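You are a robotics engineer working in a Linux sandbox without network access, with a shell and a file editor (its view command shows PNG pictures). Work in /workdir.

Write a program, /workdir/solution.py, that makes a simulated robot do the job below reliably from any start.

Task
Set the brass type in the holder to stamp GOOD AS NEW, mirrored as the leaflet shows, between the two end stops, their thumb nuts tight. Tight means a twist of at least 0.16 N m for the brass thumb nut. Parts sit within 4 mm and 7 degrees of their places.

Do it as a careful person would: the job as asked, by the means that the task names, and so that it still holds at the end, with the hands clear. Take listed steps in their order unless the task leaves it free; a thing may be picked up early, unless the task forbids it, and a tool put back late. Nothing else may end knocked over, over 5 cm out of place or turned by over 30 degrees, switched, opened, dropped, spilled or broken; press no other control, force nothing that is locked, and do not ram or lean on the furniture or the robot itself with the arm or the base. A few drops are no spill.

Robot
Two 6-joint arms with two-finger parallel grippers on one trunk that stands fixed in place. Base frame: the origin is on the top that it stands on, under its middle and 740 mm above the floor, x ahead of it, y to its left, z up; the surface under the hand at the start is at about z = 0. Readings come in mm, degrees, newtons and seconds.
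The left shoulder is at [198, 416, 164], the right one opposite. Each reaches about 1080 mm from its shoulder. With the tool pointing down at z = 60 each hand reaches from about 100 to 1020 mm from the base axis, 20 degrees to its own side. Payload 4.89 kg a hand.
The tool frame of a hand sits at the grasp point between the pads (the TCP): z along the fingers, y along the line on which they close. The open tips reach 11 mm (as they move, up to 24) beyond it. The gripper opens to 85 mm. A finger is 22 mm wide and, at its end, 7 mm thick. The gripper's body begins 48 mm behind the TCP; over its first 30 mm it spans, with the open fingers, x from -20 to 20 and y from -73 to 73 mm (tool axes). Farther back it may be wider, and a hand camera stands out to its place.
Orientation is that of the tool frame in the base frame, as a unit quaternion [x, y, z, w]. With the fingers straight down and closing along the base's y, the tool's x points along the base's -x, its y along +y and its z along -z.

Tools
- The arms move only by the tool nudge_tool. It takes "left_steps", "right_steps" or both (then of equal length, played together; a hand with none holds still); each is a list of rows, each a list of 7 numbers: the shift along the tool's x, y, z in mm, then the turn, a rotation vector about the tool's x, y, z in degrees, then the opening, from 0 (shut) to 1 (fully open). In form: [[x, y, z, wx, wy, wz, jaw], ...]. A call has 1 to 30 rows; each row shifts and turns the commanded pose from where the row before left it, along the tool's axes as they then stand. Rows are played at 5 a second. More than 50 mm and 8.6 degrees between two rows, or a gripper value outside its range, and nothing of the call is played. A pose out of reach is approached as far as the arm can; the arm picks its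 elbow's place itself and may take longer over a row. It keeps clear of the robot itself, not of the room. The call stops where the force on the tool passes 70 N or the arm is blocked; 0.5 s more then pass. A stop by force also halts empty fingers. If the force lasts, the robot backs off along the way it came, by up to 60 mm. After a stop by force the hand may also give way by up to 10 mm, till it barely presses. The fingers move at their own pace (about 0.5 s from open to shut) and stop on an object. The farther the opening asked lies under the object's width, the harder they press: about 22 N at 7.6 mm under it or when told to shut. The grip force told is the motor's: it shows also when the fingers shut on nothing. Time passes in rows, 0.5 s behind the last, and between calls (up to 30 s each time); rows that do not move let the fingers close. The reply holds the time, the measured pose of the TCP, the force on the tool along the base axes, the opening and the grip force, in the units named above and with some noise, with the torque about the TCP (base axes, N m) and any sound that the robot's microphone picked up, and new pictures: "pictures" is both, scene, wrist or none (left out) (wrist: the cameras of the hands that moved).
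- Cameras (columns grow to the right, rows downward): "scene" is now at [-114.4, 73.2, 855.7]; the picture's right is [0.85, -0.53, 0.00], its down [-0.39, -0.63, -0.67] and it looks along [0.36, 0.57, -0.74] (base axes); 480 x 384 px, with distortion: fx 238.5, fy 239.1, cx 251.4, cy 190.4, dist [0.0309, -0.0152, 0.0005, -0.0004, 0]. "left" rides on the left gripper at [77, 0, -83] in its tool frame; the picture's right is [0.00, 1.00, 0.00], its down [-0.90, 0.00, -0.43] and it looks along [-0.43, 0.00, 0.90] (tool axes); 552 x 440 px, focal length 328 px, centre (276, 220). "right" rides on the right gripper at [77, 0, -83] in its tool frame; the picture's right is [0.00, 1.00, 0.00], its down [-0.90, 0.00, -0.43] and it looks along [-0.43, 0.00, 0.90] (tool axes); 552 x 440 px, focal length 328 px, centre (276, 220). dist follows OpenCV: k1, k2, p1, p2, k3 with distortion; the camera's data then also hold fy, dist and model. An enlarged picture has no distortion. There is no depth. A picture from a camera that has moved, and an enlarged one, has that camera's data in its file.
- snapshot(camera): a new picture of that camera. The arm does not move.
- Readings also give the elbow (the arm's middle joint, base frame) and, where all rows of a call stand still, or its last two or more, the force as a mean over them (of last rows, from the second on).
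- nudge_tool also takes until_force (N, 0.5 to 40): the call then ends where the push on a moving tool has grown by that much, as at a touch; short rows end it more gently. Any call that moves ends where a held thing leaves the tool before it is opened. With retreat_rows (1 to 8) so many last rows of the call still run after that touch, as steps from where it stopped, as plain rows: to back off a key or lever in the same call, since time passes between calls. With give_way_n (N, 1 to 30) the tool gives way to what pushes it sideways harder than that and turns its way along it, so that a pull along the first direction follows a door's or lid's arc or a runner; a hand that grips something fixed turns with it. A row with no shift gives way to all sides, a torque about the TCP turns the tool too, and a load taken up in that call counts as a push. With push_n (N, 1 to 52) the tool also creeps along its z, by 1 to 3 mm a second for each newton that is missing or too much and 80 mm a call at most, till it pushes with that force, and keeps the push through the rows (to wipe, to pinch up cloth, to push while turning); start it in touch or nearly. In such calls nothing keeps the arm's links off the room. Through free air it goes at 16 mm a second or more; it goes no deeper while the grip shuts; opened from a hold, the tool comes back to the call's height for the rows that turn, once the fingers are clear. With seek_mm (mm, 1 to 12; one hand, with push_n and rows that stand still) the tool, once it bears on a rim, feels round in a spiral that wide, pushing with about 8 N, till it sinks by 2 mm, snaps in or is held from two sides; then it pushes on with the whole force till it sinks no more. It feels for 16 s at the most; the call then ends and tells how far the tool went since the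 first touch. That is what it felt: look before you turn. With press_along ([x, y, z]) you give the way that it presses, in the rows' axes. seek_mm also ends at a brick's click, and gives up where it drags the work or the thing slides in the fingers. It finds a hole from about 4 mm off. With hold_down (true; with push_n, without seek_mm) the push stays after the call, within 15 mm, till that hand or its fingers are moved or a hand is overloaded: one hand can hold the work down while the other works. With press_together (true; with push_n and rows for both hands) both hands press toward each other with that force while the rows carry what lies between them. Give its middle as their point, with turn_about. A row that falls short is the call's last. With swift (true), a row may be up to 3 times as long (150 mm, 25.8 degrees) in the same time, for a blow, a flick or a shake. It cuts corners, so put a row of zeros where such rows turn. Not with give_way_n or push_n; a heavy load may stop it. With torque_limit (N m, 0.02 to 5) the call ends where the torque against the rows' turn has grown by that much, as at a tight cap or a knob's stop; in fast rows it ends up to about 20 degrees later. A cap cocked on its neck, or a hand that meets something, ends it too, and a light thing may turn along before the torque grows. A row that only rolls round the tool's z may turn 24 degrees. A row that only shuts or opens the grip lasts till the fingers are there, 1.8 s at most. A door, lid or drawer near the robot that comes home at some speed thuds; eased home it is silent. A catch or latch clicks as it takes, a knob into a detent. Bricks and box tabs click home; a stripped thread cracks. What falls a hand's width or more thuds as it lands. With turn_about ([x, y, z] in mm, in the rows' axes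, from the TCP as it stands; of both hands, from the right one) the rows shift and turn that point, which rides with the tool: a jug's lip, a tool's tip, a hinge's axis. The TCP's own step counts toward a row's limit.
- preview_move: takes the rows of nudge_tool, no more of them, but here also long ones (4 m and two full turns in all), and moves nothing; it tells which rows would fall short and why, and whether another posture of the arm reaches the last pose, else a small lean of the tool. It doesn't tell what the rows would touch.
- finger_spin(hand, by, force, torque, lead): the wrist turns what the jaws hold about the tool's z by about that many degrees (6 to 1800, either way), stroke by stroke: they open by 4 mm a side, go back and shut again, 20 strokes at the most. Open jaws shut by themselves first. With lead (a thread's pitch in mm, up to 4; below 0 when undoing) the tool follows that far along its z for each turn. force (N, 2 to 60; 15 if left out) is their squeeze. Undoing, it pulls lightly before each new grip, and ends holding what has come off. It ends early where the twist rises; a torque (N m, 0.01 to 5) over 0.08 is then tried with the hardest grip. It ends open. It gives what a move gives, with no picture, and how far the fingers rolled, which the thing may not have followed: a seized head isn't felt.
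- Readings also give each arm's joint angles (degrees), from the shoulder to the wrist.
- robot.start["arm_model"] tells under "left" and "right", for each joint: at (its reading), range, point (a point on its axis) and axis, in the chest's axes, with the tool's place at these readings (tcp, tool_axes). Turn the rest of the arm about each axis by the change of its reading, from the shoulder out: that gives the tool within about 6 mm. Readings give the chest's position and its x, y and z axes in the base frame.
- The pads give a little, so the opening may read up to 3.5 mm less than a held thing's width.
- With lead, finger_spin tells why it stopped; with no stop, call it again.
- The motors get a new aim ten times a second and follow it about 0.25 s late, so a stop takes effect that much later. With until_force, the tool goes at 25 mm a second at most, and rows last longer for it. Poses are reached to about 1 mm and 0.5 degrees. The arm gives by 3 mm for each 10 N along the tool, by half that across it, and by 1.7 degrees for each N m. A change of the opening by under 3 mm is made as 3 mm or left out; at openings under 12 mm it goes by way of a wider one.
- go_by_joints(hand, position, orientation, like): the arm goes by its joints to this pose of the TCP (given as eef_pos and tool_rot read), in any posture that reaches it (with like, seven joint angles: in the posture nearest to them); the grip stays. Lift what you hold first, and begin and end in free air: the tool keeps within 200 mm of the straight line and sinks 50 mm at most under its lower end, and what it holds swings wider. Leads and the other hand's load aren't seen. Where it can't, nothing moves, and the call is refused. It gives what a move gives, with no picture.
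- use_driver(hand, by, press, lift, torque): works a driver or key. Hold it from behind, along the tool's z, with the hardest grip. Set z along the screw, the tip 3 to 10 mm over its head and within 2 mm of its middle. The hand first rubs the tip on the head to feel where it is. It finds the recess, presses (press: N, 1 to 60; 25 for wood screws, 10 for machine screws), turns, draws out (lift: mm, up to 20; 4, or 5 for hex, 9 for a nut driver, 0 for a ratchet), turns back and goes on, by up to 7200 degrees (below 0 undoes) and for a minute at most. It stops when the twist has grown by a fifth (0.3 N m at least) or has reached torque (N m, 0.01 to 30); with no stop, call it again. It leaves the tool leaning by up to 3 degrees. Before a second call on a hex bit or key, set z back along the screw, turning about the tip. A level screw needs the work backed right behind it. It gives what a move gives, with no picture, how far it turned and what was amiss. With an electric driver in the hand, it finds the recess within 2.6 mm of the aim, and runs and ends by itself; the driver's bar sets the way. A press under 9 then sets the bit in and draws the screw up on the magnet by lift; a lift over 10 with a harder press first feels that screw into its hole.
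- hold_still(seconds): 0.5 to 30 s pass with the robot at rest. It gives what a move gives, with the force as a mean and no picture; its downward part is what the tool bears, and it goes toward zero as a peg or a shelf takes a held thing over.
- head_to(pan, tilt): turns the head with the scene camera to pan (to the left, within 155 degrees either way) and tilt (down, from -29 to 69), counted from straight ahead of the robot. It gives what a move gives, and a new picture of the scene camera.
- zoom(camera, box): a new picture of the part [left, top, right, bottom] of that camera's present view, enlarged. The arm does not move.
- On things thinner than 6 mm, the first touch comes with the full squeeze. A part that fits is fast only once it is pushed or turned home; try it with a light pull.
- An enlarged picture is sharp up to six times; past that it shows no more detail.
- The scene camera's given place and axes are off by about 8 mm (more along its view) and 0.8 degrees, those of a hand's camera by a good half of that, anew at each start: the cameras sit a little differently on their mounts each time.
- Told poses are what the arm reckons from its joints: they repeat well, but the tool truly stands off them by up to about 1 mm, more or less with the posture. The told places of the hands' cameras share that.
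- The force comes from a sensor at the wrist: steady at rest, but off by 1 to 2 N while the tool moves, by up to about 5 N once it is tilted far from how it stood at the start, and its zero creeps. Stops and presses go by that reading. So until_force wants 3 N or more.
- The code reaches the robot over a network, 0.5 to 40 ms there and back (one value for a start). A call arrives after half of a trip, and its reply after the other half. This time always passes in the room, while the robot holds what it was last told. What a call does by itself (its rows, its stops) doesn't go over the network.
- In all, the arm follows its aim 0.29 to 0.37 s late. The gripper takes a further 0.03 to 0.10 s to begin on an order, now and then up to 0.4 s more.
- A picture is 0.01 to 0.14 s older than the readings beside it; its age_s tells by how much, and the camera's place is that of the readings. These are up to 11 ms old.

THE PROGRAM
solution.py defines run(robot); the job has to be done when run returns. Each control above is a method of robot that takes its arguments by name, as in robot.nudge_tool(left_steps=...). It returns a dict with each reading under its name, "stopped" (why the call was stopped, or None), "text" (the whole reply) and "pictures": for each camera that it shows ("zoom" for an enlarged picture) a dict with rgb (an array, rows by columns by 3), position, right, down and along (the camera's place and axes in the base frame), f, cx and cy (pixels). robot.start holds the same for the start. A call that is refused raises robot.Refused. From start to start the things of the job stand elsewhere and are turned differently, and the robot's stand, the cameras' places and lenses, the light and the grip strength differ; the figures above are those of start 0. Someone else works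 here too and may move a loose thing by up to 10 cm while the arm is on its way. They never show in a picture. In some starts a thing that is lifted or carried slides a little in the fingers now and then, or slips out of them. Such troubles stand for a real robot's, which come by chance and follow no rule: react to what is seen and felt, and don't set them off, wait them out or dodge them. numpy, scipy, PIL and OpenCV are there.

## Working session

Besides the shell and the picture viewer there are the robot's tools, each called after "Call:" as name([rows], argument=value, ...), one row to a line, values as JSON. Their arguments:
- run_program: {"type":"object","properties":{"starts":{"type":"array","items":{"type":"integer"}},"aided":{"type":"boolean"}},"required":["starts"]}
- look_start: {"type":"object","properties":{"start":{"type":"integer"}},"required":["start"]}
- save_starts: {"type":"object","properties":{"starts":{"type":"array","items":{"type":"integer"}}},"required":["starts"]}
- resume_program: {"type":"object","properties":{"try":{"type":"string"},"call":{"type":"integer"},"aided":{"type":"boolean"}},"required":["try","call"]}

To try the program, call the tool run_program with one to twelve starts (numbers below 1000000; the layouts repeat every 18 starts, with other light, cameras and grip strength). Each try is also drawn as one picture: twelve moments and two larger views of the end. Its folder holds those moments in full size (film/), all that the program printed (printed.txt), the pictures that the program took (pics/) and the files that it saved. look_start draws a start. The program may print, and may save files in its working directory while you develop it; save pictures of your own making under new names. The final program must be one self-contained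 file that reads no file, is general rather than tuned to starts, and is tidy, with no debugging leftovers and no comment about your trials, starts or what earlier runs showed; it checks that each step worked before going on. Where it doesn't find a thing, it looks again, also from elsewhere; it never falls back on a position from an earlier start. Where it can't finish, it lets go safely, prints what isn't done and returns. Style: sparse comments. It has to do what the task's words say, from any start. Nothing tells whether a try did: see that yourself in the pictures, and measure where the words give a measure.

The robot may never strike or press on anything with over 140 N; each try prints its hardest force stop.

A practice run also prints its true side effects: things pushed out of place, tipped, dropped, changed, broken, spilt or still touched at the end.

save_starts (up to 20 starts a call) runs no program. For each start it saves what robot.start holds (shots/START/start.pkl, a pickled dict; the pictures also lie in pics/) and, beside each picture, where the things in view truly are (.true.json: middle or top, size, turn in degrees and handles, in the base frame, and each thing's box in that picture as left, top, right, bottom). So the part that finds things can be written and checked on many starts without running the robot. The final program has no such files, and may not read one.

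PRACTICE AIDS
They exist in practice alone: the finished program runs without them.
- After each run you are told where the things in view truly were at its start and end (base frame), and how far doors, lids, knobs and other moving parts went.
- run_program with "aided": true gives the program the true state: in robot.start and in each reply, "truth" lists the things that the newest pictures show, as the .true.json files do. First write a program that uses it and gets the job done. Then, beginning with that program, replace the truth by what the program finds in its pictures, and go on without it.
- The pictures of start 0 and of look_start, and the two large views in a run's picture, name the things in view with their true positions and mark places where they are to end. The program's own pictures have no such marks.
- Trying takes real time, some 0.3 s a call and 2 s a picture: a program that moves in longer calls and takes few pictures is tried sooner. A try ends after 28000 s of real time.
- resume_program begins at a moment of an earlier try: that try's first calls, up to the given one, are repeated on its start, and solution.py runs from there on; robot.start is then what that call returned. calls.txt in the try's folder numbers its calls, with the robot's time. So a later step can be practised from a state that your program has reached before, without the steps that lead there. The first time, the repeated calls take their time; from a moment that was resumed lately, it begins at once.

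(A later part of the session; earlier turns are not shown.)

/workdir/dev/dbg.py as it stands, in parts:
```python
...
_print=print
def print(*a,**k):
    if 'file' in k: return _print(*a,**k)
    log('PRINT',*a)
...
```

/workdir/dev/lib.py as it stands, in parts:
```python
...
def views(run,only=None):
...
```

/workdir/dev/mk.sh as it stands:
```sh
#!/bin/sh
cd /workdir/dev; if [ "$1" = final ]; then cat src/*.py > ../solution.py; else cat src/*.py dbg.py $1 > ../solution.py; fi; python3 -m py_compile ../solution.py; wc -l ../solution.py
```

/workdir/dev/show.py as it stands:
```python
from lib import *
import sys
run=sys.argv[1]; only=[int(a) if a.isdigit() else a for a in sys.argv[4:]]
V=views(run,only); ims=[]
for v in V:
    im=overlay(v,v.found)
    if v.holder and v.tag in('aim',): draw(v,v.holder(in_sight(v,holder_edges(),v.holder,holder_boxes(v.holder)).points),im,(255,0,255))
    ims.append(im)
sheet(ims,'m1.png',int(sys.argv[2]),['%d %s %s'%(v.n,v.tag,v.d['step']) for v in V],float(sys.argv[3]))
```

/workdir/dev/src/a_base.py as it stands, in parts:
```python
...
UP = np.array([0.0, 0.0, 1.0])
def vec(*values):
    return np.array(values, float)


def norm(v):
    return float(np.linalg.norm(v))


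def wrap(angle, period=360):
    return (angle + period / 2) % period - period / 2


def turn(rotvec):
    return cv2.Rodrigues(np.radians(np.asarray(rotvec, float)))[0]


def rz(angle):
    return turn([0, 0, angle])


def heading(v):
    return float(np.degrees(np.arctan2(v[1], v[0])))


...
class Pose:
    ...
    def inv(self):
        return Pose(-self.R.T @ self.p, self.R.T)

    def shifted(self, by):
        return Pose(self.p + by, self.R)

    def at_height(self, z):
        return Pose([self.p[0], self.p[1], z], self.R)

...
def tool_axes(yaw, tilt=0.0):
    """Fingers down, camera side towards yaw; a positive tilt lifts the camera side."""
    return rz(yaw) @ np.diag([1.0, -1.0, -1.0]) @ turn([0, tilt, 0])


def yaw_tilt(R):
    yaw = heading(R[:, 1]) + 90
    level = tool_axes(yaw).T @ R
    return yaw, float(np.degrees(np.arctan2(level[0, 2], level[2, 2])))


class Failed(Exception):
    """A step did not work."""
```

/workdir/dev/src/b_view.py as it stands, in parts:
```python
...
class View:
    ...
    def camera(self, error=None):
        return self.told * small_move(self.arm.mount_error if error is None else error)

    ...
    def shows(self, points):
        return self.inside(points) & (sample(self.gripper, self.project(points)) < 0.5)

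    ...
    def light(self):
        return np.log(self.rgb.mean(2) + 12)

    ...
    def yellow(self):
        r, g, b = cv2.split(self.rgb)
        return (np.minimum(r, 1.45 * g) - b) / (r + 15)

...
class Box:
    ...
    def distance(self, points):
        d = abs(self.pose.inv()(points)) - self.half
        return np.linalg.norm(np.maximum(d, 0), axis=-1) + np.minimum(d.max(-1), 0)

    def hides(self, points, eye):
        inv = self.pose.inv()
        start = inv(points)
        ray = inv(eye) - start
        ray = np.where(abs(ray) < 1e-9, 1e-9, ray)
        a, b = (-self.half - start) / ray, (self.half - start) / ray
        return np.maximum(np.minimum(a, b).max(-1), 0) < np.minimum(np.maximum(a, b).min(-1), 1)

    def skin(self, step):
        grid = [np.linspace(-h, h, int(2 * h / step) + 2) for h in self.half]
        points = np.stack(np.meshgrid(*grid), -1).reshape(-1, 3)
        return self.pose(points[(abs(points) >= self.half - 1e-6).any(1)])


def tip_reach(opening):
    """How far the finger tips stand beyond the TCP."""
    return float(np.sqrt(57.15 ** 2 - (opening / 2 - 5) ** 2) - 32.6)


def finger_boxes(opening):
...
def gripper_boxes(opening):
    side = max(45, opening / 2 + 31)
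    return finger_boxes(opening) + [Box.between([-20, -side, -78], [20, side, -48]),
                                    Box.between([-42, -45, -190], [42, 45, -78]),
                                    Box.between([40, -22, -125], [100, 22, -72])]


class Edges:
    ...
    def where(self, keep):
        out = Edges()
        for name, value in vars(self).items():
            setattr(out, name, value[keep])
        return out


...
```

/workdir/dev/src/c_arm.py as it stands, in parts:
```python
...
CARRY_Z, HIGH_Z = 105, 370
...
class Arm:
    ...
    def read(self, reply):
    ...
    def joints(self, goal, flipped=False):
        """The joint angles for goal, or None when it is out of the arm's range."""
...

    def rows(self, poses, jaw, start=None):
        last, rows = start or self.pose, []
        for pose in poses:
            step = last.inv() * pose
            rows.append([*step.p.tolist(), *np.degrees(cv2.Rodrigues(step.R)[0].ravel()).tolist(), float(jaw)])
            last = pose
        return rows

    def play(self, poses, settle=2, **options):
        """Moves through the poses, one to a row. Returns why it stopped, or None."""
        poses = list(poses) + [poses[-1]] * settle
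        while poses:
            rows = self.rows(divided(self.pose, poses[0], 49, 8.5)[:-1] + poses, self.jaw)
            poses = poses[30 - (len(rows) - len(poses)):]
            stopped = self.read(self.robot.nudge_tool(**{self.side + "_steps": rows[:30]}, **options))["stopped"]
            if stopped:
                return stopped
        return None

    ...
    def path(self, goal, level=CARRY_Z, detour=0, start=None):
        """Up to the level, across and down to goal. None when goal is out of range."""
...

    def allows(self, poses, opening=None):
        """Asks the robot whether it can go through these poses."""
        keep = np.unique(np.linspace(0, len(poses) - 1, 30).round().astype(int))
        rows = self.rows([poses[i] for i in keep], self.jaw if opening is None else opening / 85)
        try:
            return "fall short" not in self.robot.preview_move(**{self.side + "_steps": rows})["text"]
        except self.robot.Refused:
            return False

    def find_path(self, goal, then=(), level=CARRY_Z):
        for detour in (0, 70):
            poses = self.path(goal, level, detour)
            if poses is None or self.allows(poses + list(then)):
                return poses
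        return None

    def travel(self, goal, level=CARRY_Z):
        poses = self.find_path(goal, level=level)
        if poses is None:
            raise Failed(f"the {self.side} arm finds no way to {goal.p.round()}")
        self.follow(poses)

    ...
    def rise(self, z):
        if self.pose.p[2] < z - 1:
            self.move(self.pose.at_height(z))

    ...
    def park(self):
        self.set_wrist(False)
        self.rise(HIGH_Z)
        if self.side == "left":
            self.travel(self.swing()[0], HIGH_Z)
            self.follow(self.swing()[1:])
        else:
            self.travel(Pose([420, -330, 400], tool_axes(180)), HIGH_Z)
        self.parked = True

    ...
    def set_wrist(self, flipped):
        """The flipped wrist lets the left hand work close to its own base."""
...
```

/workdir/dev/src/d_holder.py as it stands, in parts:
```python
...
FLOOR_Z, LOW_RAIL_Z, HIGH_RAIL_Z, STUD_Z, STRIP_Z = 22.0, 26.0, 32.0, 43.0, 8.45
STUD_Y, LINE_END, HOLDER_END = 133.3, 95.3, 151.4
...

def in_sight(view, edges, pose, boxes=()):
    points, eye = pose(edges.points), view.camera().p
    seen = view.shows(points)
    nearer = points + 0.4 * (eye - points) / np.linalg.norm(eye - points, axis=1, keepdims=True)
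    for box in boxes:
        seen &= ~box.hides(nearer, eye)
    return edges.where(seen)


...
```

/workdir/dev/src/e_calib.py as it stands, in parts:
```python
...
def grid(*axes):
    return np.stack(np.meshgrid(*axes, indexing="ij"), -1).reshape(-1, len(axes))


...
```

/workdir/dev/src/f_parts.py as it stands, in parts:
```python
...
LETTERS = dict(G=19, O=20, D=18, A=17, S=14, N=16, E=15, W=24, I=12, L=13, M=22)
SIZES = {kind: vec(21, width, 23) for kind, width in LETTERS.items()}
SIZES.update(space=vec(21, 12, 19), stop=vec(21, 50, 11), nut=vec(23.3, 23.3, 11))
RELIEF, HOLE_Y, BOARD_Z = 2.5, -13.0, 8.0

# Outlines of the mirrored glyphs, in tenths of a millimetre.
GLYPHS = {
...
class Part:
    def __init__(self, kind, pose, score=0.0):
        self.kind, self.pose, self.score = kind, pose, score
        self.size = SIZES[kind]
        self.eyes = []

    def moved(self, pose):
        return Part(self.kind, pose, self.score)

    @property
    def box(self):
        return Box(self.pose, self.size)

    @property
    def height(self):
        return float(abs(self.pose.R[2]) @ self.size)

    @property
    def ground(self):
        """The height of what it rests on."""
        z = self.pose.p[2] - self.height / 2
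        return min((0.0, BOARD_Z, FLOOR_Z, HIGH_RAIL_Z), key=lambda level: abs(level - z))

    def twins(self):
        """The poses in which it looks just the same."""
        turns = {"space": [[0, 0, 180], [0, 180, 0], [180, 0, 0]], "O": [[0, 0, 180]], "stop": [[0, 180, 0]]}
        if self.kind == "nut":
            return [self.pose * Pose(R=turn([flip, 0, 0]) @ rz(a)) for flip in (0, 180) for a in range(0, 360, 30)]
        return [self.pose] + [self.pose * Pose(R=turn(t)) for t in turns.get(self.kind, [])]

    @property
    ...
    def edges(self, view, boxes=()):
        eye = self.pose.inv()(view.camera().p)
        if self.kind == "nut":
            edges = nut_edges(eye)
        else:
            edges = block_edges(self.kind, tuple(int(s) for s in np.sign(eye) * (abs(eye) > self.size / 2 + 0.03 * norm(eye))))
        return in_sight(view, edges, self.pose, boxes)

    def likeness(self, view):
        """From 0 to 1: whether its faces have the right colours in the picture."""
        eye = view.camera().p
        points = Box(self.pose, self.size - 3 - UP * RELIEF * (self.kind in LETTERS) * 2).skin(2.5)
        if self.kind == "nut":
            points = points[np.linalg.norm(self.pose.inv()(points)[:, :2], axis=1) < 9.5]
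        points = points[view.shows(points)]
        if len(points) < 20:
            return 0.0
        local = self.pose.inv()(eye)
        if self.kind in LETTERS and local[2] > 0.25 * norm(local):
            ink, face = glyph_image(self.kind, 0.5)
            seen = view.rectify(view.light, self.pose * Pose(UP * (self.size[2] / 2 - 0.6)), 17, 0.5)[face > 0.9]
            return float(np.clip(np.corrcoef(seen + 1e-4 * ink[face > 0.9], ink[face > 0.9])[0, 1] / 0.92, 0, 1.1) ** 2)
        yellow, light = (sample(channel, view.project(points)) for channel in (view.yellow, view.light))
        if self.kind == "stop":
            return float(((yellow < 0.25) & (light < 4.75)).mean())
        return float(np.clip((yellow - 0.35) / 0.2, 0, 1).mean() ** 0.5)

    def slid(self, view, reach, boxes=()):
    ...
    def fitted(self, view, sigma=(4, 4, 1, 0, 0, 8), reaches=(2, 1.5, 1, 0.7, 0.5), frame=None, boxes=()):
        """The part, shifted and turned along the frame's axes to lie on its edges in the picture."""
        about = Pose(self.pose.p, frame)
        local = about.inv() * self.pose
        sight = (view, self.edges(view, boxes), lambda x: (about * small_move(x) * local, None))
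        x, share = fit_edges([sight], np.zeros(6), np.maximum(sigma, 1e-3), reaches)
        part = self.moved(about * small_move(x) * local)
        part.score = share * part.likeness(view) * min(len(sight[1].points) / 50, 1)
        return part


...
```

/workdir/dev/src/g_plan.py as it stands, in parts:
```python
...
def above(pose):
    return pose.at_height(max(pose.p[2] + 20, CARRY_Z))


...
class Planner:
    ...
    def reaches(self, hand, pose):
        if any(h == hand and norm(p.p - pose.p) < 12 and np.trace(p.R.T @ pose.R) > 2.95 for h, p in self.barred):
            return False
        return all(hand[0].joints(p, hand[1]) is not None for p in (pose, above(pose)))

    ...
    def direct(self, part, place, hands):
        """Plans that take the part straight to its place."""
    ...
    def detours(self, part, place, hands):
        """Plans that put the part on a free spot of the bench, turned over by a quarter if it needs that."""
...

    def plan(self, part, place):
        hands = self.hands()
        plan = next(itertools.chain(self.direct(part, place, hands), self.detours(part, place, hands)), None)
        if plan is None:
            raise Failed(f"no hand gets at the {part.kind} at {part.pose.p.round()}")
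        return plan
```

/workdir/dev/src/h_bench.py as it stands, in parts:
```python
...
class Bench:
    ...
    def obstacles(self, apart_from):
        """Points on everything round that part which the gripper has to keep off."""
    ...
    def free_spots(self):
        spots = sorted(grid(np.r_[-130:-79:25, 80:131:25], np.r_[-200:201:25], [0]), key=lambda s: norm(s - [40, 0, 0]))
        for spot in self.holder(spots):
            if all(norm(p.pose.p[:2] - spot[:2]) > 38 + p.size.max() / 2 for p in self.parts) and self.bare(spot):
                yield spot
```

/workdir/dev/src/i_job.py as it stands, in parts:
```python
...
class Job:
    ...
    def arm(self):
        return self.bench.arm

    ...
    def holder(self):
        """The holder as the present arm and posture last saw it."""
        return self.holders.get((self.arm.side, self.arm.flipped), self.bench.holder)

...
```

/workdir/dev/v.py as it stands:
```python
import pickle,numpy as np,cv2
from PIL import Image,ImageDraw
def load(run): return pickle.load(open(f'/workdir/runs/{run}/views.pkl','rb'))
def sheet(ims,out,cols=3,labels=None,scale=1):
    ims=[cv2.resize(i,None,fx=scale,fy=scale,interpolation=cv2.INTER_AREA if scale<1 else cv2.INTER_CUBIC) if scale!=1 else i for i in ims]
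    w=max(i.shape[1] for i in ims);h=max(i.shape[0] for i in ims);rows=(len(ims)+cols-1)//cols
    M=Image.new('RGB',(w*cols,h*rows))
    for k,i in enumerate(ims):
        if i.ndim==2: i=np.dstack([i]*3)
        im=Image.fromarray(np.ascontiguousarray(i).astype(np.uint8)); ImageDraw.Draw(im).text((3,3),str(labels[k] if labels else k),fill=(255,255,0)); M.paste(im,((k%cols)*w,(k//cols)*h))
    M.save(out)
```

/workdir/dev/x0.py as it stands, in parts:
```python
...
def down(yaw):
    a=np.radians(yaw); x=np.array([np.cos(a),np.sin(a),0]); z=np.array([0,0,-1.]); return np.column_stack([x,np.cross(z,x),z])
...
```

View /workdir/dev/m1.png

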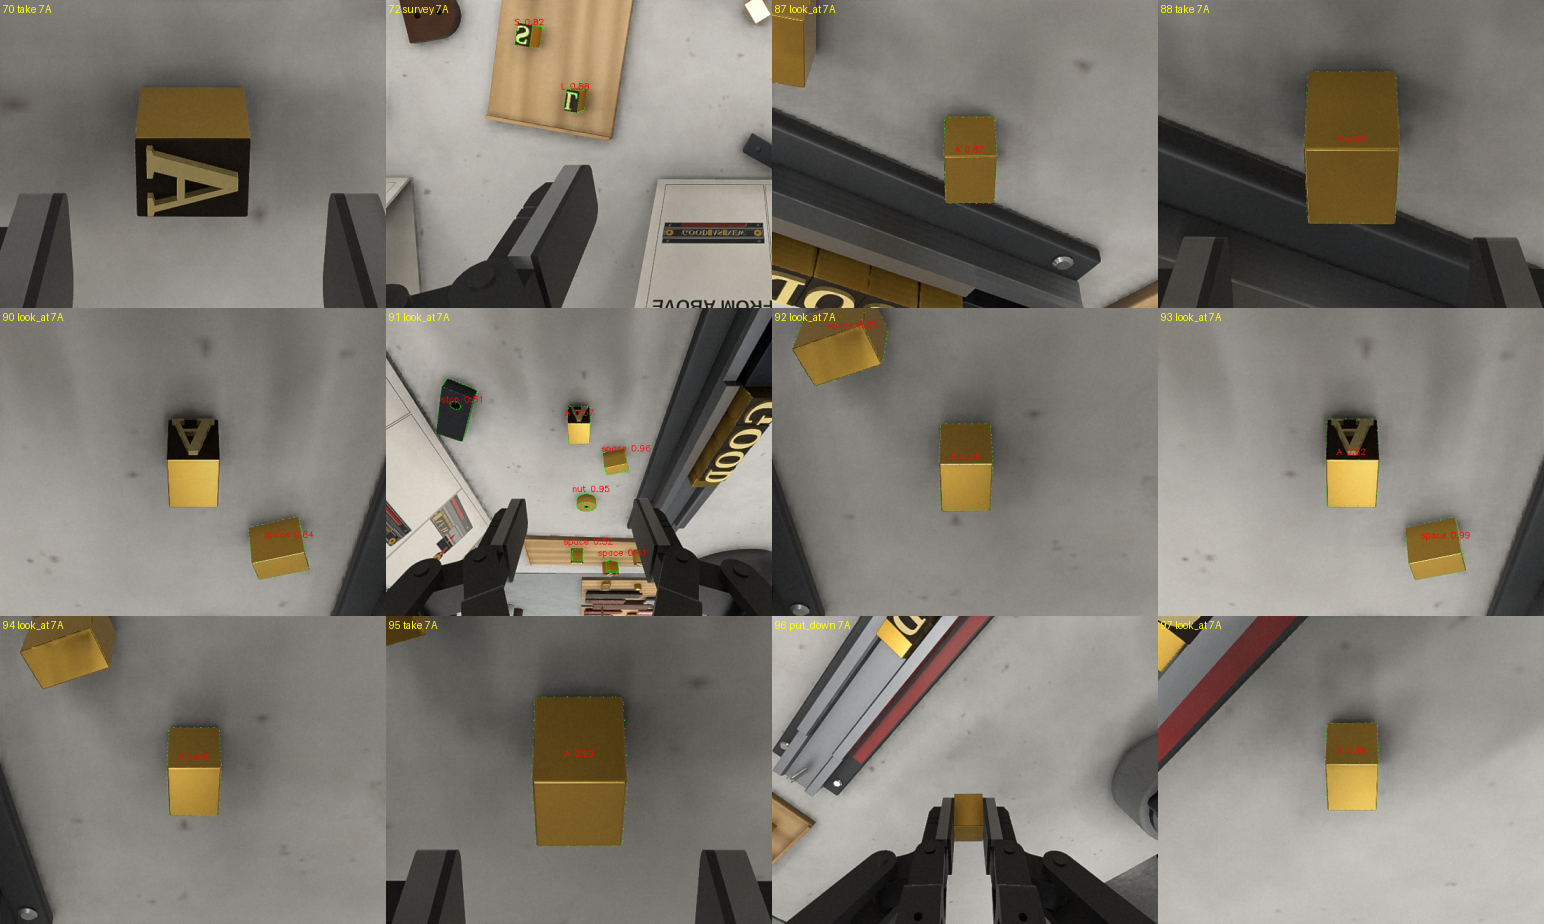

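```bash
cd /workdir/runs; grep -B3 "left the tool" 0*/log.txt | cut -c1-170 | head -40; cd ../dev; cat > t10.py <<'E'
from lib import *
V=views('012_start8',[87,90,93,94,97,70])
for v in V:
    im=v.raw
    print(v.n)
    c=(276,220)
    for row in range(140,300,12):
        print('  ',row,' '.join('%.2f/%.1f'%(v.yellow[row,col],v.light[row,col]) for col in range(246,310,9)))
    if v.n==90: pass
E
python3 t10.py | sed -n '16,45p'
```

```text
009_start5/log.txt-  68 look v36 stop(449.3,201.1,5.4|-165 h11 s0.98) -> stop(449.4,200.5,4.5|-165 h11 s0.88)
009_start5/log.txt-  68 plan left  (449.4,200.5,30.1|105,0.0) 33.0 -> (308.3,-22.1,52.1|270,0.0) 
009_start5/log.txt-  76 took 20.9 [ 0. -0. 25.]
009_start5/log.txt:  79 STOP stopped in row 15 (left hand): the held thing left the tool; the commanded pose is now the measured one
--
010_start2/log.txt- 106    move [-0.6, 0.3, -0.1] 47.1 False [0.2 0.6 0.4]
010_start2/log.txt- 108    move [0.5, 0.0, 0.4] 30.1 False [ 0.1 -0.4  0.5]
010_start2/log.txt- 111 took 20.9 [ 0.1  0.  25.1]
010_start2/log.txt: 117 STOP stopped in row 29 (left hand): the held thing left the tool; the commanded pose is now the measured one
--
010_start8/log.txt- 500 took 20.8 [-2.4  0.  24.9]
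010_start8/log.txt- 507 FAILED refit_held the G is not clearly seen in the fingers
010_start8/log.txt- 507 PRINT the G is not clearly seen in the fingers
010_start8/log.txt: 512 STOP stopped in row 13 (left hand): the held thing left the tool; the commanded pose is now the measured one
--
010_start8/log.txt-    ~~~~~~~~~~~^^^^^^^
010_start8/log.txt-  File "solution.py", line 488, in follow
010_start8/log.txt-    raise Failed(f"the {self.side} arm fell short of {poses[-1].p.round()}: {stopped}")
010_start8/log.txt:<run_path>.Failed: the left arm fell short of [391. 107. 120.]: stopped in row 13 (left hand): the held thing left the tool; the commanded pose is now 
--
012_start3/log.txt- 364    move [0.2, -0.9, 0.0] 75.3 False [-0.1 -0.1  0.5]
012_start3/log.txt- 365    move [-0.4, 0.0, -0.3] 71.3 False [0.  0.2 0. ]
012_start3/log.txt- 367    move [0.2, 0.4, 0.0] 44.3 False [0.3 0.2 0.7]
012_start3/log.txt: 370 STOP stopped in row 4 (right hand): the held thing left the tool; the commanded pose is now the measured one
--
012_start3/log.txt- 375    move [-0.5, 0.5, -0.1] 75.3 False [-0.3 -0.3  0.9]
012_start3/log.txt- 376    move [0.6, -0.2, -0.2] 71.3 False [-0.1  0.1  0.5]
012_start3/log.txt- 379    move [-0.5, -0.2, 0.5] 44.3 False [-0.1  0.   1.1]
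012_start3/log.txt: 382 STOP stopped in row 4 (right hand): the held thing left the tool; the commanded pose is now the measured one
--
012_start8/log.txt- 479    move [0.4, 0.5, 0.2] 67.3 False [-0.1  0.7  0.5]
012_start8/log.txt- 480    move [0.0, -0.6, 0.1] 63.3 False [0.6 0.8 0.1]
012_start8/log.txt- 483    move [0.3, 0.2, 0.1] 36.3 False [-0.5  0.5  0.2]
012_start8/log.txt: 486 STOP stopped in row 4 (right hand): the held thing left the tool; the commanded pose is now the measured one
87
   140 0.01/4.9 0.03/4.9 0.02/4.8 0.02/4.8 0.01/4.9 0.02/4.9 0.02/4.9 0.02/4.9
   152 0.01/4.8 0.03/4.8 0.03/4.7 0.02/4.7 0.01/4.7 0.02/4.7 0.02/4.8 0.03/4.8
   164 0.02/4.6 0.10/4.4 0.11/4.4 0.11/4.4 0.10/4.4 0.13/4.4 0.15/4.4 0.12/4.5
   176 0.18/4.4 0.60/4.5 0.60/4.4 0.60/4.4 0.60/4.4 0.62/4.4 0.61/4.4 0.59/4.4
   188 0.33/4.5 0.62/4.4 0.61/4.4 0.61/4.4 0.61/4.4 0.63/4.4 0.63/4.4 0.62/4.4
   200 0.40/4.4 0.61/4.4 0.62/4.4 0.60/4.5 0.61/4.4 0.61/4.4 0.60/4.4 0.61/4.4
   212 0.44/4.4 0.61/4.5 0.62/4.4 0.61/4.5 0.61/4.4 0.60/4.5 0.59/4.4 0.61/4.4
   224 0.48/4.6 0.54/4.9 0.54/4.9 0.56/4.8 0.58/4.7 0.59/4.7 0.60/4.6 0.62/4.6
   236 0.38/4.4 0.61/4.5 0.61/4.5 0.62/4.5 0.60/4.5 0.60/4.5 0.61/4.5 0.61/4.5
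   248 0.30/4.6 0.62/4.5 0.62/4.5 0.62/4.5 0.62/4.5 0.61/4.5 0.60/4.5 0.60/4.5
   260 0.38/4.1 0.62/4.5 0.62/4.5 0.61/4.5 0.61/4.5 0.61/4.5 0.60/4.5 0.60/4.5
   272 0.43/4.0 0.61/4.5 0.63/4.5 0.62/4.5 0.61/4.5 0.61/4.5 0.61/4.5 0.61/4.5
   284 0.12/4.3 0.61/4.5 0.61/4.5 0.61/4.5 0.61/4.5 0.60/4.5 0.62/4.5 0.61/4.5
   296 -0.05/4.1 -0.04/4.1 -0.08/4.1 -0.05/4.2 -0.03/4.2 -0.04/3.9 0.03/3.8 0.01/3.8
90
   140 0.05/4.6 0.04/4.6 0.04/4.5 0.05/4.5 0.04/4.6 0.03/4.6 0.03/4.7 0.03/4.8
   152 0.04/4.3 0.09/4.1 0.09/4.0 0.09/4.0 0.08/4.1 0.06/4.2 0.06/4.3 0.04/4.7
   164 0.29/4.1 0.36/4.2 0.30/3.0 0.11/3.0 0.37/3.7 0.36/4.3 0.37/4.2 0.15/2.8
   176 0.12/3.1 0.37/4.1 0.39/3.9 0.39/4.0 0.34/4.3 0.35/4.3 0.20/2.8 0.18/3.0
   188 0.20/3.1 0.20/3.1 0.34/4.3 0.29/2.9 0.36/4.3 0.33/4.1 0.21/2.9 0.17/2.9
   200 0.23/3.2 0.18/3.1 0.37/3.4 0.36/4.4 0.37/4.3 0.27/3.0 0.21/3.1 0.22/3.1
   212 0.20/3.2 0.27/3.1 0.21/3.2 0.27/3.1 0.31/3.3 0.25/3.2 0.20/3.2 0.20/3.1
   224 0.58/5.0 0.59/5.0 0.58/5.0 0.56/5.1 0.54/5.1 0.53/5.1 0.51/5.1 0.51/5.1
   236 0.59/5.0 0.59/5.0 0.57/5.0 0.56/5.1 0.55/5.1 0.54/5.1 0.52/5.1 0.52/5.1
   248 0.59/5.0 0.59/5.0 0.58/5.0 0.58/5.1 0.56/5.1 0.55/5.1 0.53/5.1 0.51/5.1
   260 0.59/4.9 0.59/5.0 0.58/5.0 0.57/5.0 0.56/5.1 0.55/5.1 0.53/5.1 0.51/5.1
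   272 0.59/4.9 0.58/5.0 0.58/5.0 0.58/5.0 0.57/5.1 0.56/5.1 0.55/5.1 0.50/5.1
   284 0.36/4.8 0.33/4.9 0.34/4.9 0.34/4.9 0.33/4.9 0.30/4.9 0.30/4.9 0.22/4.9
   296 0.02/5.0 0.01/5.0 0.02/5.0 0.02/5.0 0.01/5.0 0.02/5.0 0.01/5.0 0.01/5.0
```

```bash
cd /workdir/dev; python3 show.py 012_start11 4 0.7 42 46 50 66 70 86 69 61
```

```text
(no output)
```

View /workdir/dev/m1.png

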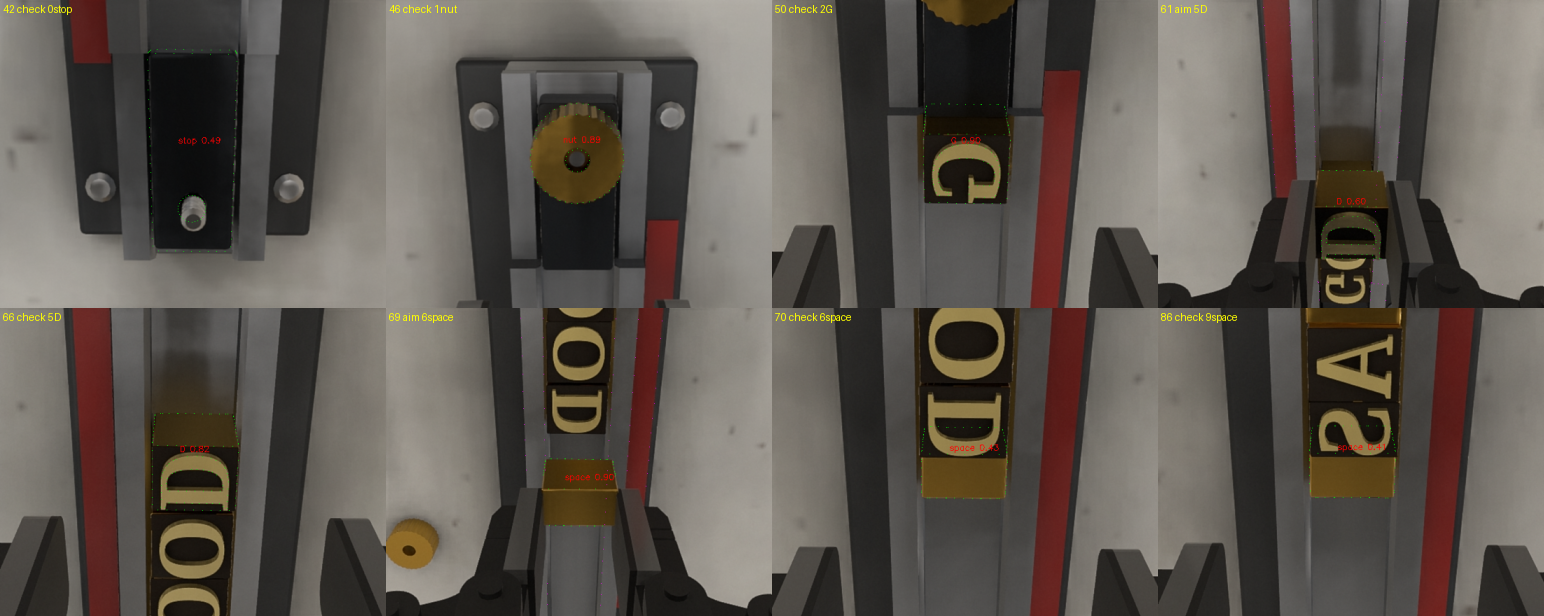

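```bash
cd /workdir/dev; cat > x2.py <<'E'

def run(robot):
    b=Bench(robot); r,l=b.arms
    for a in b.arms: a.rise(HIGH_Z)
    l.park()
    def why(arm,poses,op=None):
        if poses is None: return 'None'
        keep = np.unique(np.linspace(0, len(poses) - 1, 30).round().astype(int))
        rows = arm.rows([poses[i] for i in keep], arm.jaw)
        t=robot.preview_move(**{arm.side + "_steps": rows})["text"]
        return t[:330].replace('\n',' ')
    goal=Pose([420, -330, 400], tool_axes(180))
    r.jaw=0.4
    r.travel(Pose([303,422,105],tool_axes(260)))
    _print('A',why(r,r.path(goal,HIGH_Z)))
    _print('B',why(r,r.path(goal,CARRY_Z)))
    r.rise(HIGH_Z); _print(r.pose.p,r.q, r.reply['right_elbow'])
    _print('C',why(r,r.path(goal,HIGH_Z)))
    r.travel(Pose([260,300,105],tool_axes(270)))
    for p,yaw,tilt in (([190.5,356.6,44.3],270,0),([190.5,356.6,44.3],90,0),([190.5,352,38],0,0),([190.5,352,38],180,0),([200,373,44],270,0),([197.2,437.2,38],-9,0)):
        for op in (33,24):
            r.jaw=op/85
            _print(p,yaw,op,why(r,r.path(Pose(p,tool_axes(yaw,tilt))))[:250])
    _print(l.base,l.q)
E
./mk.sh x2.py
```

```text
1689 ../solution.py
```

Call:
run_program(starts=[11])

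```text
start 11: the program ran to its end; ended at 21 s after 26 calls; force stops 0; side effects: none; picture: runs/013_start11/film.png
truly, at the start (base frame, mm): letter g type middle [245.0, 353.0, 20.0], turned -89.0 degrees; letter o type middle [254.0, -189.0, 20.0], turned -95.0 degrees; letter o type middle [298.0, 408.0, 20.0], turned -89.0 degrees; letter d type middle [316.0, -153.0, 20.0], turned -42.0 degrees; blank type space middle [414.0, 110.0, 10.0], turned 29.0 degrees; letter a type middle [203.0, 421.0, 20.0], turned -118.0 degrees; letter s type middle [362.0, -197.0, 20.0], turned -95.0 degrees; blank type space middle [432.0, 25.0, 10.0], turned -69.0 degrees; letter n type middle [191.0, 352.0, 20.0], turned -89.0 degrees; letter e type middle [308.0, -193.0, 20.0], turned -95.0 degrees; letter w type middle [244.0, 407.0, 20.0], turned -89.0 degrees; black end stop middle [397.0, 10.0, 6.0], turned 87.0 degrees; black end stop middle [364.0, 222.0, 6.0], turned 97.0 degrees; brass thumb nut middle [335.0, 58.0, 6.0], turned -111.0 degrees; brass thumb nut middle [342.0, 161.0, 6.0], turned -70.0 degrees; leaflet middle [583.0, 100.0, 133.0], turned -90.0 degrees
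truly, at the end (base frame, mm): letter g type middle [245.0, 353.0, 20.0], turned -89.0 degrees; letter o type middle [298.0, 408.0, 20.0], turned -89.0 degrees; letter d type middle [316.0, -153.0, 20.0], turned -42.0 degrees; blank type space middle [414.0, 110.0, 10.0], turned 29.0 degrees; letter a type middle [203.0, 421.0, 20.0], turned -118.0 degrees; letter s type middle [362.0, -197.0, 20.0], turned -95.0 degrees; blank type space middle [432.0, 25.0, 10.0], turned -69.0 degrees; letter n type middle [191.0, 352.0, 20.0], turned -89.0 degrees; letter w type middle [244.0, 407.0, 20.0], turned -89.0 degrees; black end stop middle [397.0, 10.0, 6.0], turned 87.0 degrees; black end stop middle [364.0, 222.0, 6.0], turned 97.0 degrees; brass thumb nut middle [335.0, 58.0, 6.0], turned -111.0 degrees; brass thumb nut middle [342.0, 161.0, 6.0], turned -70.0 degrees; type board middle [272.0, 380.0, 6.0], turned -89.0 degrees; knurled cap nut middle [219.0, 573.0, 15.0], turned -90.0 degrees; brass binding bar middle [299.0, 573.0, 12.0], turned -90.0 degrees
A right hand would fall short: row 3, 4, 5, 6, 7 (row 3: joint 3 at its end (1 is at the shoulder); short by 7.0 mm and 0.0 degrees; another posture of the arm reaches the last pose)
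B every row is in reach
[303.8 421.  212.2] [ 65.1  67.7   3.1  71.3  90.2 -14.9] [219.0, -60.0, 325.1]
C right hand would fall short: row 1, 2, 3, 4 (row 1: joint 3 at its end (1 is at the shoulder); short by 30.0 mm and 0.0 degrees; another posture of the arm reaches the last pose)
[190.5, 356.6, 44.3] 270 33 every row is in reach
[190.5, 356.6, 44.3] 270 24 every row is in reach
[190.5, 356.6, 44.3] 90 33 right hand would fall short: row 22, 23, 24, 25, 26, 27, 28, 29, 30 (row 22: the arm would meet the other arm; short by 4.0 mm and 8.0 degrees; another posture of the arm reaches the last pose)
[190.5, 356.6, 44.3] 90 24 right hand would fall short: row 22, 23, 24, 25, 26, 27, 28, 29, 30 (row 22: the arm would meet the other arm; short by 4.0 mm and 8.0 degrees; another posture of the arm reaches the last pose)
[190.5, 352, 38] 0 33 every row is in reach
[190.5, 352, 38] 0 24 every row is in reach
[190.5, 352, 38] 180 33 right hand would fall short: row 13, 14 (row 13: the arm would meet the other arm; short by 32.0 mm and 0.0 degrees; no clear posture reaches the last pose from here; it does with the tool turned by [0.0, 15.0, 0.0] degrees about the base axes)
[190.5, 352, 38] 180 24 right hand would fall short: row 13, 14 (row 13: the arm would meet the other arm; short by 32.0 mm and 0.0 degrees; no clear posture reaches the last pose from here; it does with the tool turned by [0.0, 15.0, 0.0] degrees about the base axes)
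[200, 373, 44] 270 33 every row is in reach
[200, 373, 44] 270 24 every row is in reach
[197.2, 437.2, 38] -9 33 right hand would fall short: row 10, 12, 13 (row 10: the arm would meet the other arm; short by 6.0 mm and 3.0 degrees; no clear posture reaches the last pose from here; it does with the tool turned by [12.0, 9.0, 0.0] degrees about the base axes)
[197.2, 437.2, 38] -9 24 right hand would fall short: row 10, 12, 13 (row 10: the arm would meet the other arm; short by 6.0 mm and 3.0 degrees; no clear posture reaches the last pose from here; it does with the tool turned by [12.0, 9.0, 0.0] degrees about the base axes)
[ 60.184 420.088] [-167.3   -7.9   89.4   81.6   90.1  -37.3]
```

```bash
cd /workdir/dev
python3 - <<'E'
import re
def sub(f,a,b):
    s=open(f).read(); assert a in s,(f,a); open(f,'w').write(s.replace(a,b,1))
f='src/c_arm.py'
sub(f,'''    def allows(self, poses, opening=None):
        """Asks the robot whether it can go through these poses."""
        keep = np.unique(np.linspace(0, len(poses) - 1, 30).round().astype(int))
        rows = self.rows([poses[i] for i in keep], self.jaw if opening is None else opening / 85)
''','''    def allows(self, poses):
        """Asks the robot whether it can go through these poses, with the fingers as they stand."""
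        keep = np.unique(np.linspace(0, len(poses) - 1, 30).round().astype(int))
        rows = self.rows([poses[i] for i in keep])
''')
sub(f,'''    def rows(self, poses, jaw, start=None):
        last, rows = start or self.pose, []''','''    def rows(self, poses):
        last, rows = self.pose, []''')
sub(f,'float(jaw)])','float(self.jaw)])')
sub(f,'+ poses, self.jaw)','+ poses)')
sub(f,'''        for detour in (0, 70):
            poses = self.path(goal, level, detour)''','''        for height, detour in itertools.product(sorted({level, CARRY_Z}, reverse=True), (0, 70)):
            poses = self.path(goal, height, detour)''')
sub(f,'''        self.set_wrist(False)
        self.rise(HIGH_Z)
''','''        self.set_wrist(False)
''')
f='src/f_parts.py'
sub(f,'''    def likeness(self, view):''','''    def likeness(self, view, boxes=()):''')
sub(f,'''        points = points[view.shows(points)]
        if len(points) < 20:''','''        points = points[unhidden(view, points, boxes)]
        if len(points) < 20:''')
sub(f,'''        return float(np.clip((yellow - 0.35) / 0.2, 0, 1).mean() ** 0.5)
''','''        inked = (light < 3.6).mean() * (self.kind in LETTERS)
        return float(np.clip((yellow - 0.35) / 0.2, 0, 1).mean() ** 0.5 * max(1 - 3 * inked, 0))
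''')
s=open(f).read()
s=re.sub(r'    def slid\(self.*?\n\n','',s,1,flags=re.S); open(f,'w').write(s)
sub(f,'share * part.likeness(view) *','share * part.likeness(view, boxes) *')
f='src/d_holder.py'
sub(f,'''def in_sight(view, edges, pose, boxes=()):
    points, eye = pose(edges.points), view.camera().p
    seen = view.shows(points)
    nearer = points + 0.4 * (eye - points) / np.linalg.norm(eye - points, axis=1, keepdims=True)
    for box in boxes:
        seen &= ~box.hides(nearer, eye)
    return edges.where(seen)
''','''def unhidden(view, points, boxes):
    eye, seen = view.camera().p, view.shows(points)
    nearer = points + 0.4 * (eye - points) / np.linalg.norm(eye - points, axis=1, keepdims=True)
    for box in boxes:
        seen &= ~box.hides(nearer, eye)
    return seen


def in_sight(view, edges, pose, boxes=()):
    return edges.where(unhidden(view, pose(edges.points), boxes))
''')
f='src/g_plan.py'
sub(f,'''        return all(hand[0].joints(p, hand[1]) is not None for p in (pose, above(pose)))''',
'''        arm, flipped = hand
        if norm(pose([0, 0, -60])[:2] - arm.base) < (190 if flipped else np.interp(pose.p[2], [25, 50, 100], [245, 221, 190])):
            return False
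        return all(arm.joints(p, flipped) is not None for p in (pose, above(pose)))''')
sub(f,'''    def plan(self, part, place):
        hands = self.hands()
        plan = next(itertools.chain(self.direct(part, place, hands), self.detours(part, place, hands)), None)
        if plan is None:
            raise Failed(f"no hand gets at the {part.kind} at {part.pose.p.round()}")
        return plan
''','''    def plan(self, parts, place):
        """The best plan for one of the parts, and that part."""
        for way, hand, part in itertools.product((self.direct, self.detours), self.hands(), parts):
            for plan in way(part, place, hand):
                return plan, part
        raise Failed(f"no hand gets at the {place.kind} at {parts[0].pose.p.round()}")
''')
E
sed -n '/def direct/,/def plan/p' src/g_plan.py | head -5
```

```text
    def direct(self, part, place, hands):
        """Plans that take the part straight to its place."""
        goal = part.moved(self.bench.holder * place.pose)
        width, points = part.size[0], self.bench.obstacles(part)
        tips = vec(0, 0, TIP_HEIGHTS.get(part.kind, 12.0) - part.size[2] / 2)<stdin>:36: DeprecationWarning: 'count' is passed as positional argument
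```

```bash
cd /workdir/dev; cat > src/g_plan.py <<'E'


# ---------------------------------------------------------------- planning

LINE = ["G", "O", "O", "D", "space", "A", "S", "space", "N", "E", "W"]
TIP_HEIGHTS = {"stop": 5.8, "nut": 2.6}
RIM_Z = 12.0


def leaflet_steps():
    """Each part with its place in the holder, in the leaflet's order."""
    def end(s):
        return [Part("stop", Pose([0, s * (STUD_Y + HOLE_Y), FLOOR_Z + 5.5], rz(90 + 90 * s))),
                Part("nut", Pose([0, s * STUD_Y, FLOOR_Z + 16.5]))]

    line, y = [], 0.4 - LINE_END
    for kind in LINE:
        _, width, height = SIZES[kind]
        line.append(Part(kind, Pose([0, y + width / 2, FLOOR_Z + height / 2])))
        y += width + 0.15
    return end(-1) + line + end(1)


def tool_at(tips, R, width):
    return Pose(tips - R[:, 2] * tip_reach(width), R)


def room(tool, opening, points):
    """The least distance between the gripper and the points."""
    points = tool.inv()(points)
    points = points[np.linalg.norm(points + [0, 0, 80], axis=1) < 150]
    return min(float(box.distance(points).min(initial=50)) for box in gripper_boxes(opening))


def lowest(tool, opening):
    return min(tool(box.corners())[:, 2].min() for box in finger_boxes(opening))


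def above(pose):
    return pose.at_height(max(pose.p[2] + 20, CARRY_Z))


class Grip:
    """One way to take a part: the tool's pose, the part's width between the pads, and the opening to come with."""

    def __init__(self, part, pick, width, opening):
        self.part, self.pick, self.width, self.opening = part, pick, width, opening

    @property
    def held(self):
        return self.part.moved(self.pick.inv() * self.part.pose)


class Plan:
    """A grip, the hand for it, and where it puts the part: in its place (final) or on the bench."""

    def __init__(self, hand, grip, drop, final):
        (self.arm, self.flipped), self.grip, self.drop, self.final = hand, grip, drop, final


def standing_tilt(held):
    """The tool's tilt that stands the held part on a face, and how many quarter turns it then still lacks."""
    options = []
    for up in np.vstack([held.pose.R.T, -held.pose.R.T]):
        tilt = float(np.degrees(np.arctan2(up[0], -up[2])))
        if abs(up[1]) < 0.5 and -32 < tilt < 67:
            options.append((held.moved(Pose(R=tool_axes(0, tilt) @ held.pose.R)).turns_to_go, abs(tilt), tilt))
    turns, _, tilt = min(options, default=(3, 0, 0.0))
    return tilt, turns


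class Planner:
    def __init__(self, bench):
        self.bench = bench
        self.barred = []

    def hands(self):
        """The arms and postures, the present one first."""
        right, left = self.bench.arms
        hands = [(right, False), (left, False), (left, True)]
        return sorted(hands, key=lambda hand: hand != (self.bench.arm, self.bench.arm.flipped))

    def bar(self, arm, pose):
        self.barred.append(((arm, arm.flipped), pose))

    def reaches(self, hand, pose):
        if any(h == hand and norm(p.p - pose.p) < 12 and np.trace(p.R.T @ pose.R) > 2.95 for h, p in self.barred):
            return False
        arm, flipped = hand
        nearest = 190 if flipped else np.interp(pose.p[2], [25, 50, 100], [245, 221, 190])
        if norm(pose([0, 0, -60])[:2] - arm.base) < nearest:
            return False
        return all(arm.joints(p, flipped) is not None for p in (pose, above(pose)))

    def clears_leaflet(self, tool, width):
        inverse = self.bench.holder.inv()
        corners = inverse(tool(np.vstack([box.corners() for box in gripper_boxes(width + 10)])))
        return (corners[:, 0] - 0.7 * corners[:, 2]).max() < max(165, inverse(tool([0, 0, 24]))[0] + 24)

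    def grip(self, part, pick, width, points):
        """The grip, if the fingers get round the part."""
        if self.clears_leaflet(pick, width) and room(pick, width, points) > 0.5:
            for side in (6, 4.5, 3):
                if all(room(pick.shifted(UP * z), width + 2 * side, points) > side / 2 for z in (0, 10)):
                    return Grip(part, pick, width, width + 2 * side)
        return None

    def cost(self, plan):
        pick, now = plan.grip.pick, plan.arm.pose
        yaw = yaw_tilt(pick.R)[0]
        there = norm(now.p[:2] - pick.p[:2]) < 25 and abs(wrap(yaw_tilt(now.R)[0] - yaw)) < 16
        wrist = max(abs(plan.arm.joints(p, plan.flipped)[5]) for p in (pick, plan.drop))
        return -200 * there - 15 * (plan.grip.opening - plan.grip.width) + wrist / 2 + abs(wrap(yaw - 180)) / 3

    def direct(self, part, place, hand):
        """Plans that take the part straight to its place."""
        width, points = part.size[0], self.bench.obstacles(part)
        tips = vec(0, 0, TIP_HEIGHTS.get(part.kind, RIM_Z) - part.size[2] / 2)
        if part.kind in LINE:
            tips[1] = 12.5 - part.size[1] / 2
        plans = []
        for pose, yaw in itertools.product(part.twins(), (270,) if part.kind == "nut" else (270, 90)):
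            if pose.R[2, 2] < LEVEL:
                continue
            pose = Pose([*pose.p[:2], part.ground + part.size[2] / 2], rz(pose.yaw))
            tool = tool_at(tips, tool_axes(yaw), width)
            grip = self.reaches(hand, pose * tool) and self.grip(part.moved(pose), pose * tool, width, points)
            goals = [self.bench.holder * place.pose * Pose(R=rz(a)) * tool
                     for a in ((0, 180, -90, 90) if part.kind == "nut" else (0,))]
            drop = grip and next((goal for goal in goals if self.reaches(hand, goal)), None)
            if drop:
                plans.append(Plan(hand, grip, drop, True))
        return sorted(plans, key=self.cost)

    def ways_to_grip(self, part):
        """Tool axes and widths for any attitude of the part, those that bring it nearest to upright first."""
        ways = []
        for pose in part.twins()[:6] if part.kind == "nut" else [part.pose]:
            for across, s, tilt in itertools.product(range(3), (1, -1), (0, -25, 20)):
                closing = s * pose.R[:, across]
                if abs(closing[2]) < 0.62:
                    R = tool_axes(heading(closing) + 90) @ turn([-np.degrees(np.arcsin(closing[2])), 0, 0]) @ turn([0, tilt, 0])
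                    end_tilt, turns = standing_tilt(part.moved(Pose(R=R.T @ pose.R)))
                    rank = 100 * turns + abs(tilt) + 60 * abs(closing[2]) + 30 * (part.size[across] > 30)
                    ways.append((rank, part.moved(pose), R, part.size[across], end_tilt, turns))
        return sorted(ways, key=lambda way: way[0])

    def grip_with(self, part, R, width, end_tilt, points):
        """The fullest grip with these tool axes that keeps the fingers off the ground, here and where it is put down."""
        face = (part.box.skin(2) - part.pose.p) @ R
        face = face[face[:, 1] > width / 2 - 0.6]
        end = Pose(R=tool_axes(0, end_tilt) @ R.T) * Pose(-part.pose.p)
        options = []
        for x, z in grid(np.arange(-12, 12.1, 2), np.arange(-6, 9.1, 1.5)):
            pick = tool_at(part.pose.p + R @ [x, 0, z], R, width)
            covered = 4 * ((abs(face[:, 0] - x) < 11) & (face[:, 2] < z)).sum()
            low = lowest(pick, width + 12)
            if covered > 90 and low > part.ground + (5 if part.ground == BOARD_Z else 1.5):
                if lowest(end * pick, width) > end(part.box.corners())[:, 2].min() + 1.5:
                    options.append((min(covered, 200) + 60 * (low > RIM_Z + 0.5) - abs(x), pick))
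        options.sort(key=lambda option: -option[0])
        return next(filter(None, (self.grip(part, pick, width, points) for _, pick in options[:40])), None)

    def grips(self, part, hand, most_turns=3):
        points = self.bench.obstacles(part)
        for _, twin, R, width, end_tilt, turns in self.ways_to_grip(part):
            if turns <= most_turns and self.reaches(hand, tool_at(part.pose.p, R, width)):
                grip = self.grip_with(twin, R, width, end_tilt, points)
                if grip and self.reaches(hand, grip.pick):
                    yield grip

    def detours(self, part, place, hand):
        """Plans that stand the part on a free spot of the bench, turned over if it needs that."""
        for grip in self.grips(part, hand):
            drop = self.free_drop(hand, grip.held, place)
            if drop:
                yield Plan(hand, grip, drop, False)

    def free_drop(self, hand, held, place=None):
        """A pose of the tool that stands the held part on a free spot, from where it can go on to its place."""
        tilt, turns = standing_tilt(held)
        for spot in self.bench.free_spots():
            points = self.bench.obstacles(held.moved(Pose(spot)))
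            for yaw in (270, 90, 180, 225, 135, 315, 45, 0):
                tool = Pose(R=tool_axes(yaw, tilt))
                part = held.moved(tool * held.pose)
                shift = spot + UP * part.height / 2 - part.pose.p
                tool, part = tool.shifted(shift), part.moved(part.pose.shifted(shift)).settled()
                if self.reaches(hand, tool) and self.clears_leaflet(tool, 25) and room(tool, 40, points) > 8:
                    if place is None or any(next(self.grips(part, h, turns - 1), None) if turns
                                            else self.direct(part, place, h) for h in self.hands()):
                        return tool
        return None

    def plan(self, parts, place):
        """The best plan for one of the parts, and that part."""
        for way, hand, part in itertools.product((self.direct, self.detours), self.hands(), parts):
            for plan in way(part, place, hand):
                return plan, part
        raise Failed(f"no hand gets at the {place.kind} at {parts[0].pose.p.round()}")
E
python3 - <<'E'
def sub(f,a,b):
    s=open(f).read(); assert a in s,(f,a); open(f,'w').write(s.replace(a,b,1))
f='src/f_parts.py'
sub(f,'''RELIEF, HOLE_Y, BOARD_Z = 2.5, -13.0, 8.0
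''','''RELIEF, HOLE_Y, BOARD_Z = 2.5, -13.0, 8.0
LEVEL = np.cos(np.radians(6))
''')
sub(f,'''        return min((0.0, BOARD_Z, FLOOR_Z, HIGH_RAIL_Z), key=lambda level: abs(level - z))
''','''        return min((0.0, BOARD_Z, FLOOR_Z, HIGH_RAIL_Z, z), key=lambda level: abs(level - z) + 3 * (level == z))
''')
sub(f,'''    @property
    def upright(self):
        return any(pose.R[2, 2] > 0.97 for pose in self.twins())
''','''    @property
    def upright(self):
        return any(pose.R[2, 2] > LEVEL for pose in self.twins())

    @property
    def turns_to_go(self):
        """The quarter turns that it lacks to stand upright."""
        return round(1 - max(pose.R[2, 2] for pose in self.twins()))

    def settled(self):
        """The part, standing flat on the face that is lowest."""
        up = max(np.vstack([self.pose.R.T, -self.pose.R.T]), key=lambda axis: axis[2])
        return self.moved(Pose(self.pose.p, turn(np.degrees(np.cross(up, UP))) @ self.pose.R))
''')
E
```

```text
(no output)
```

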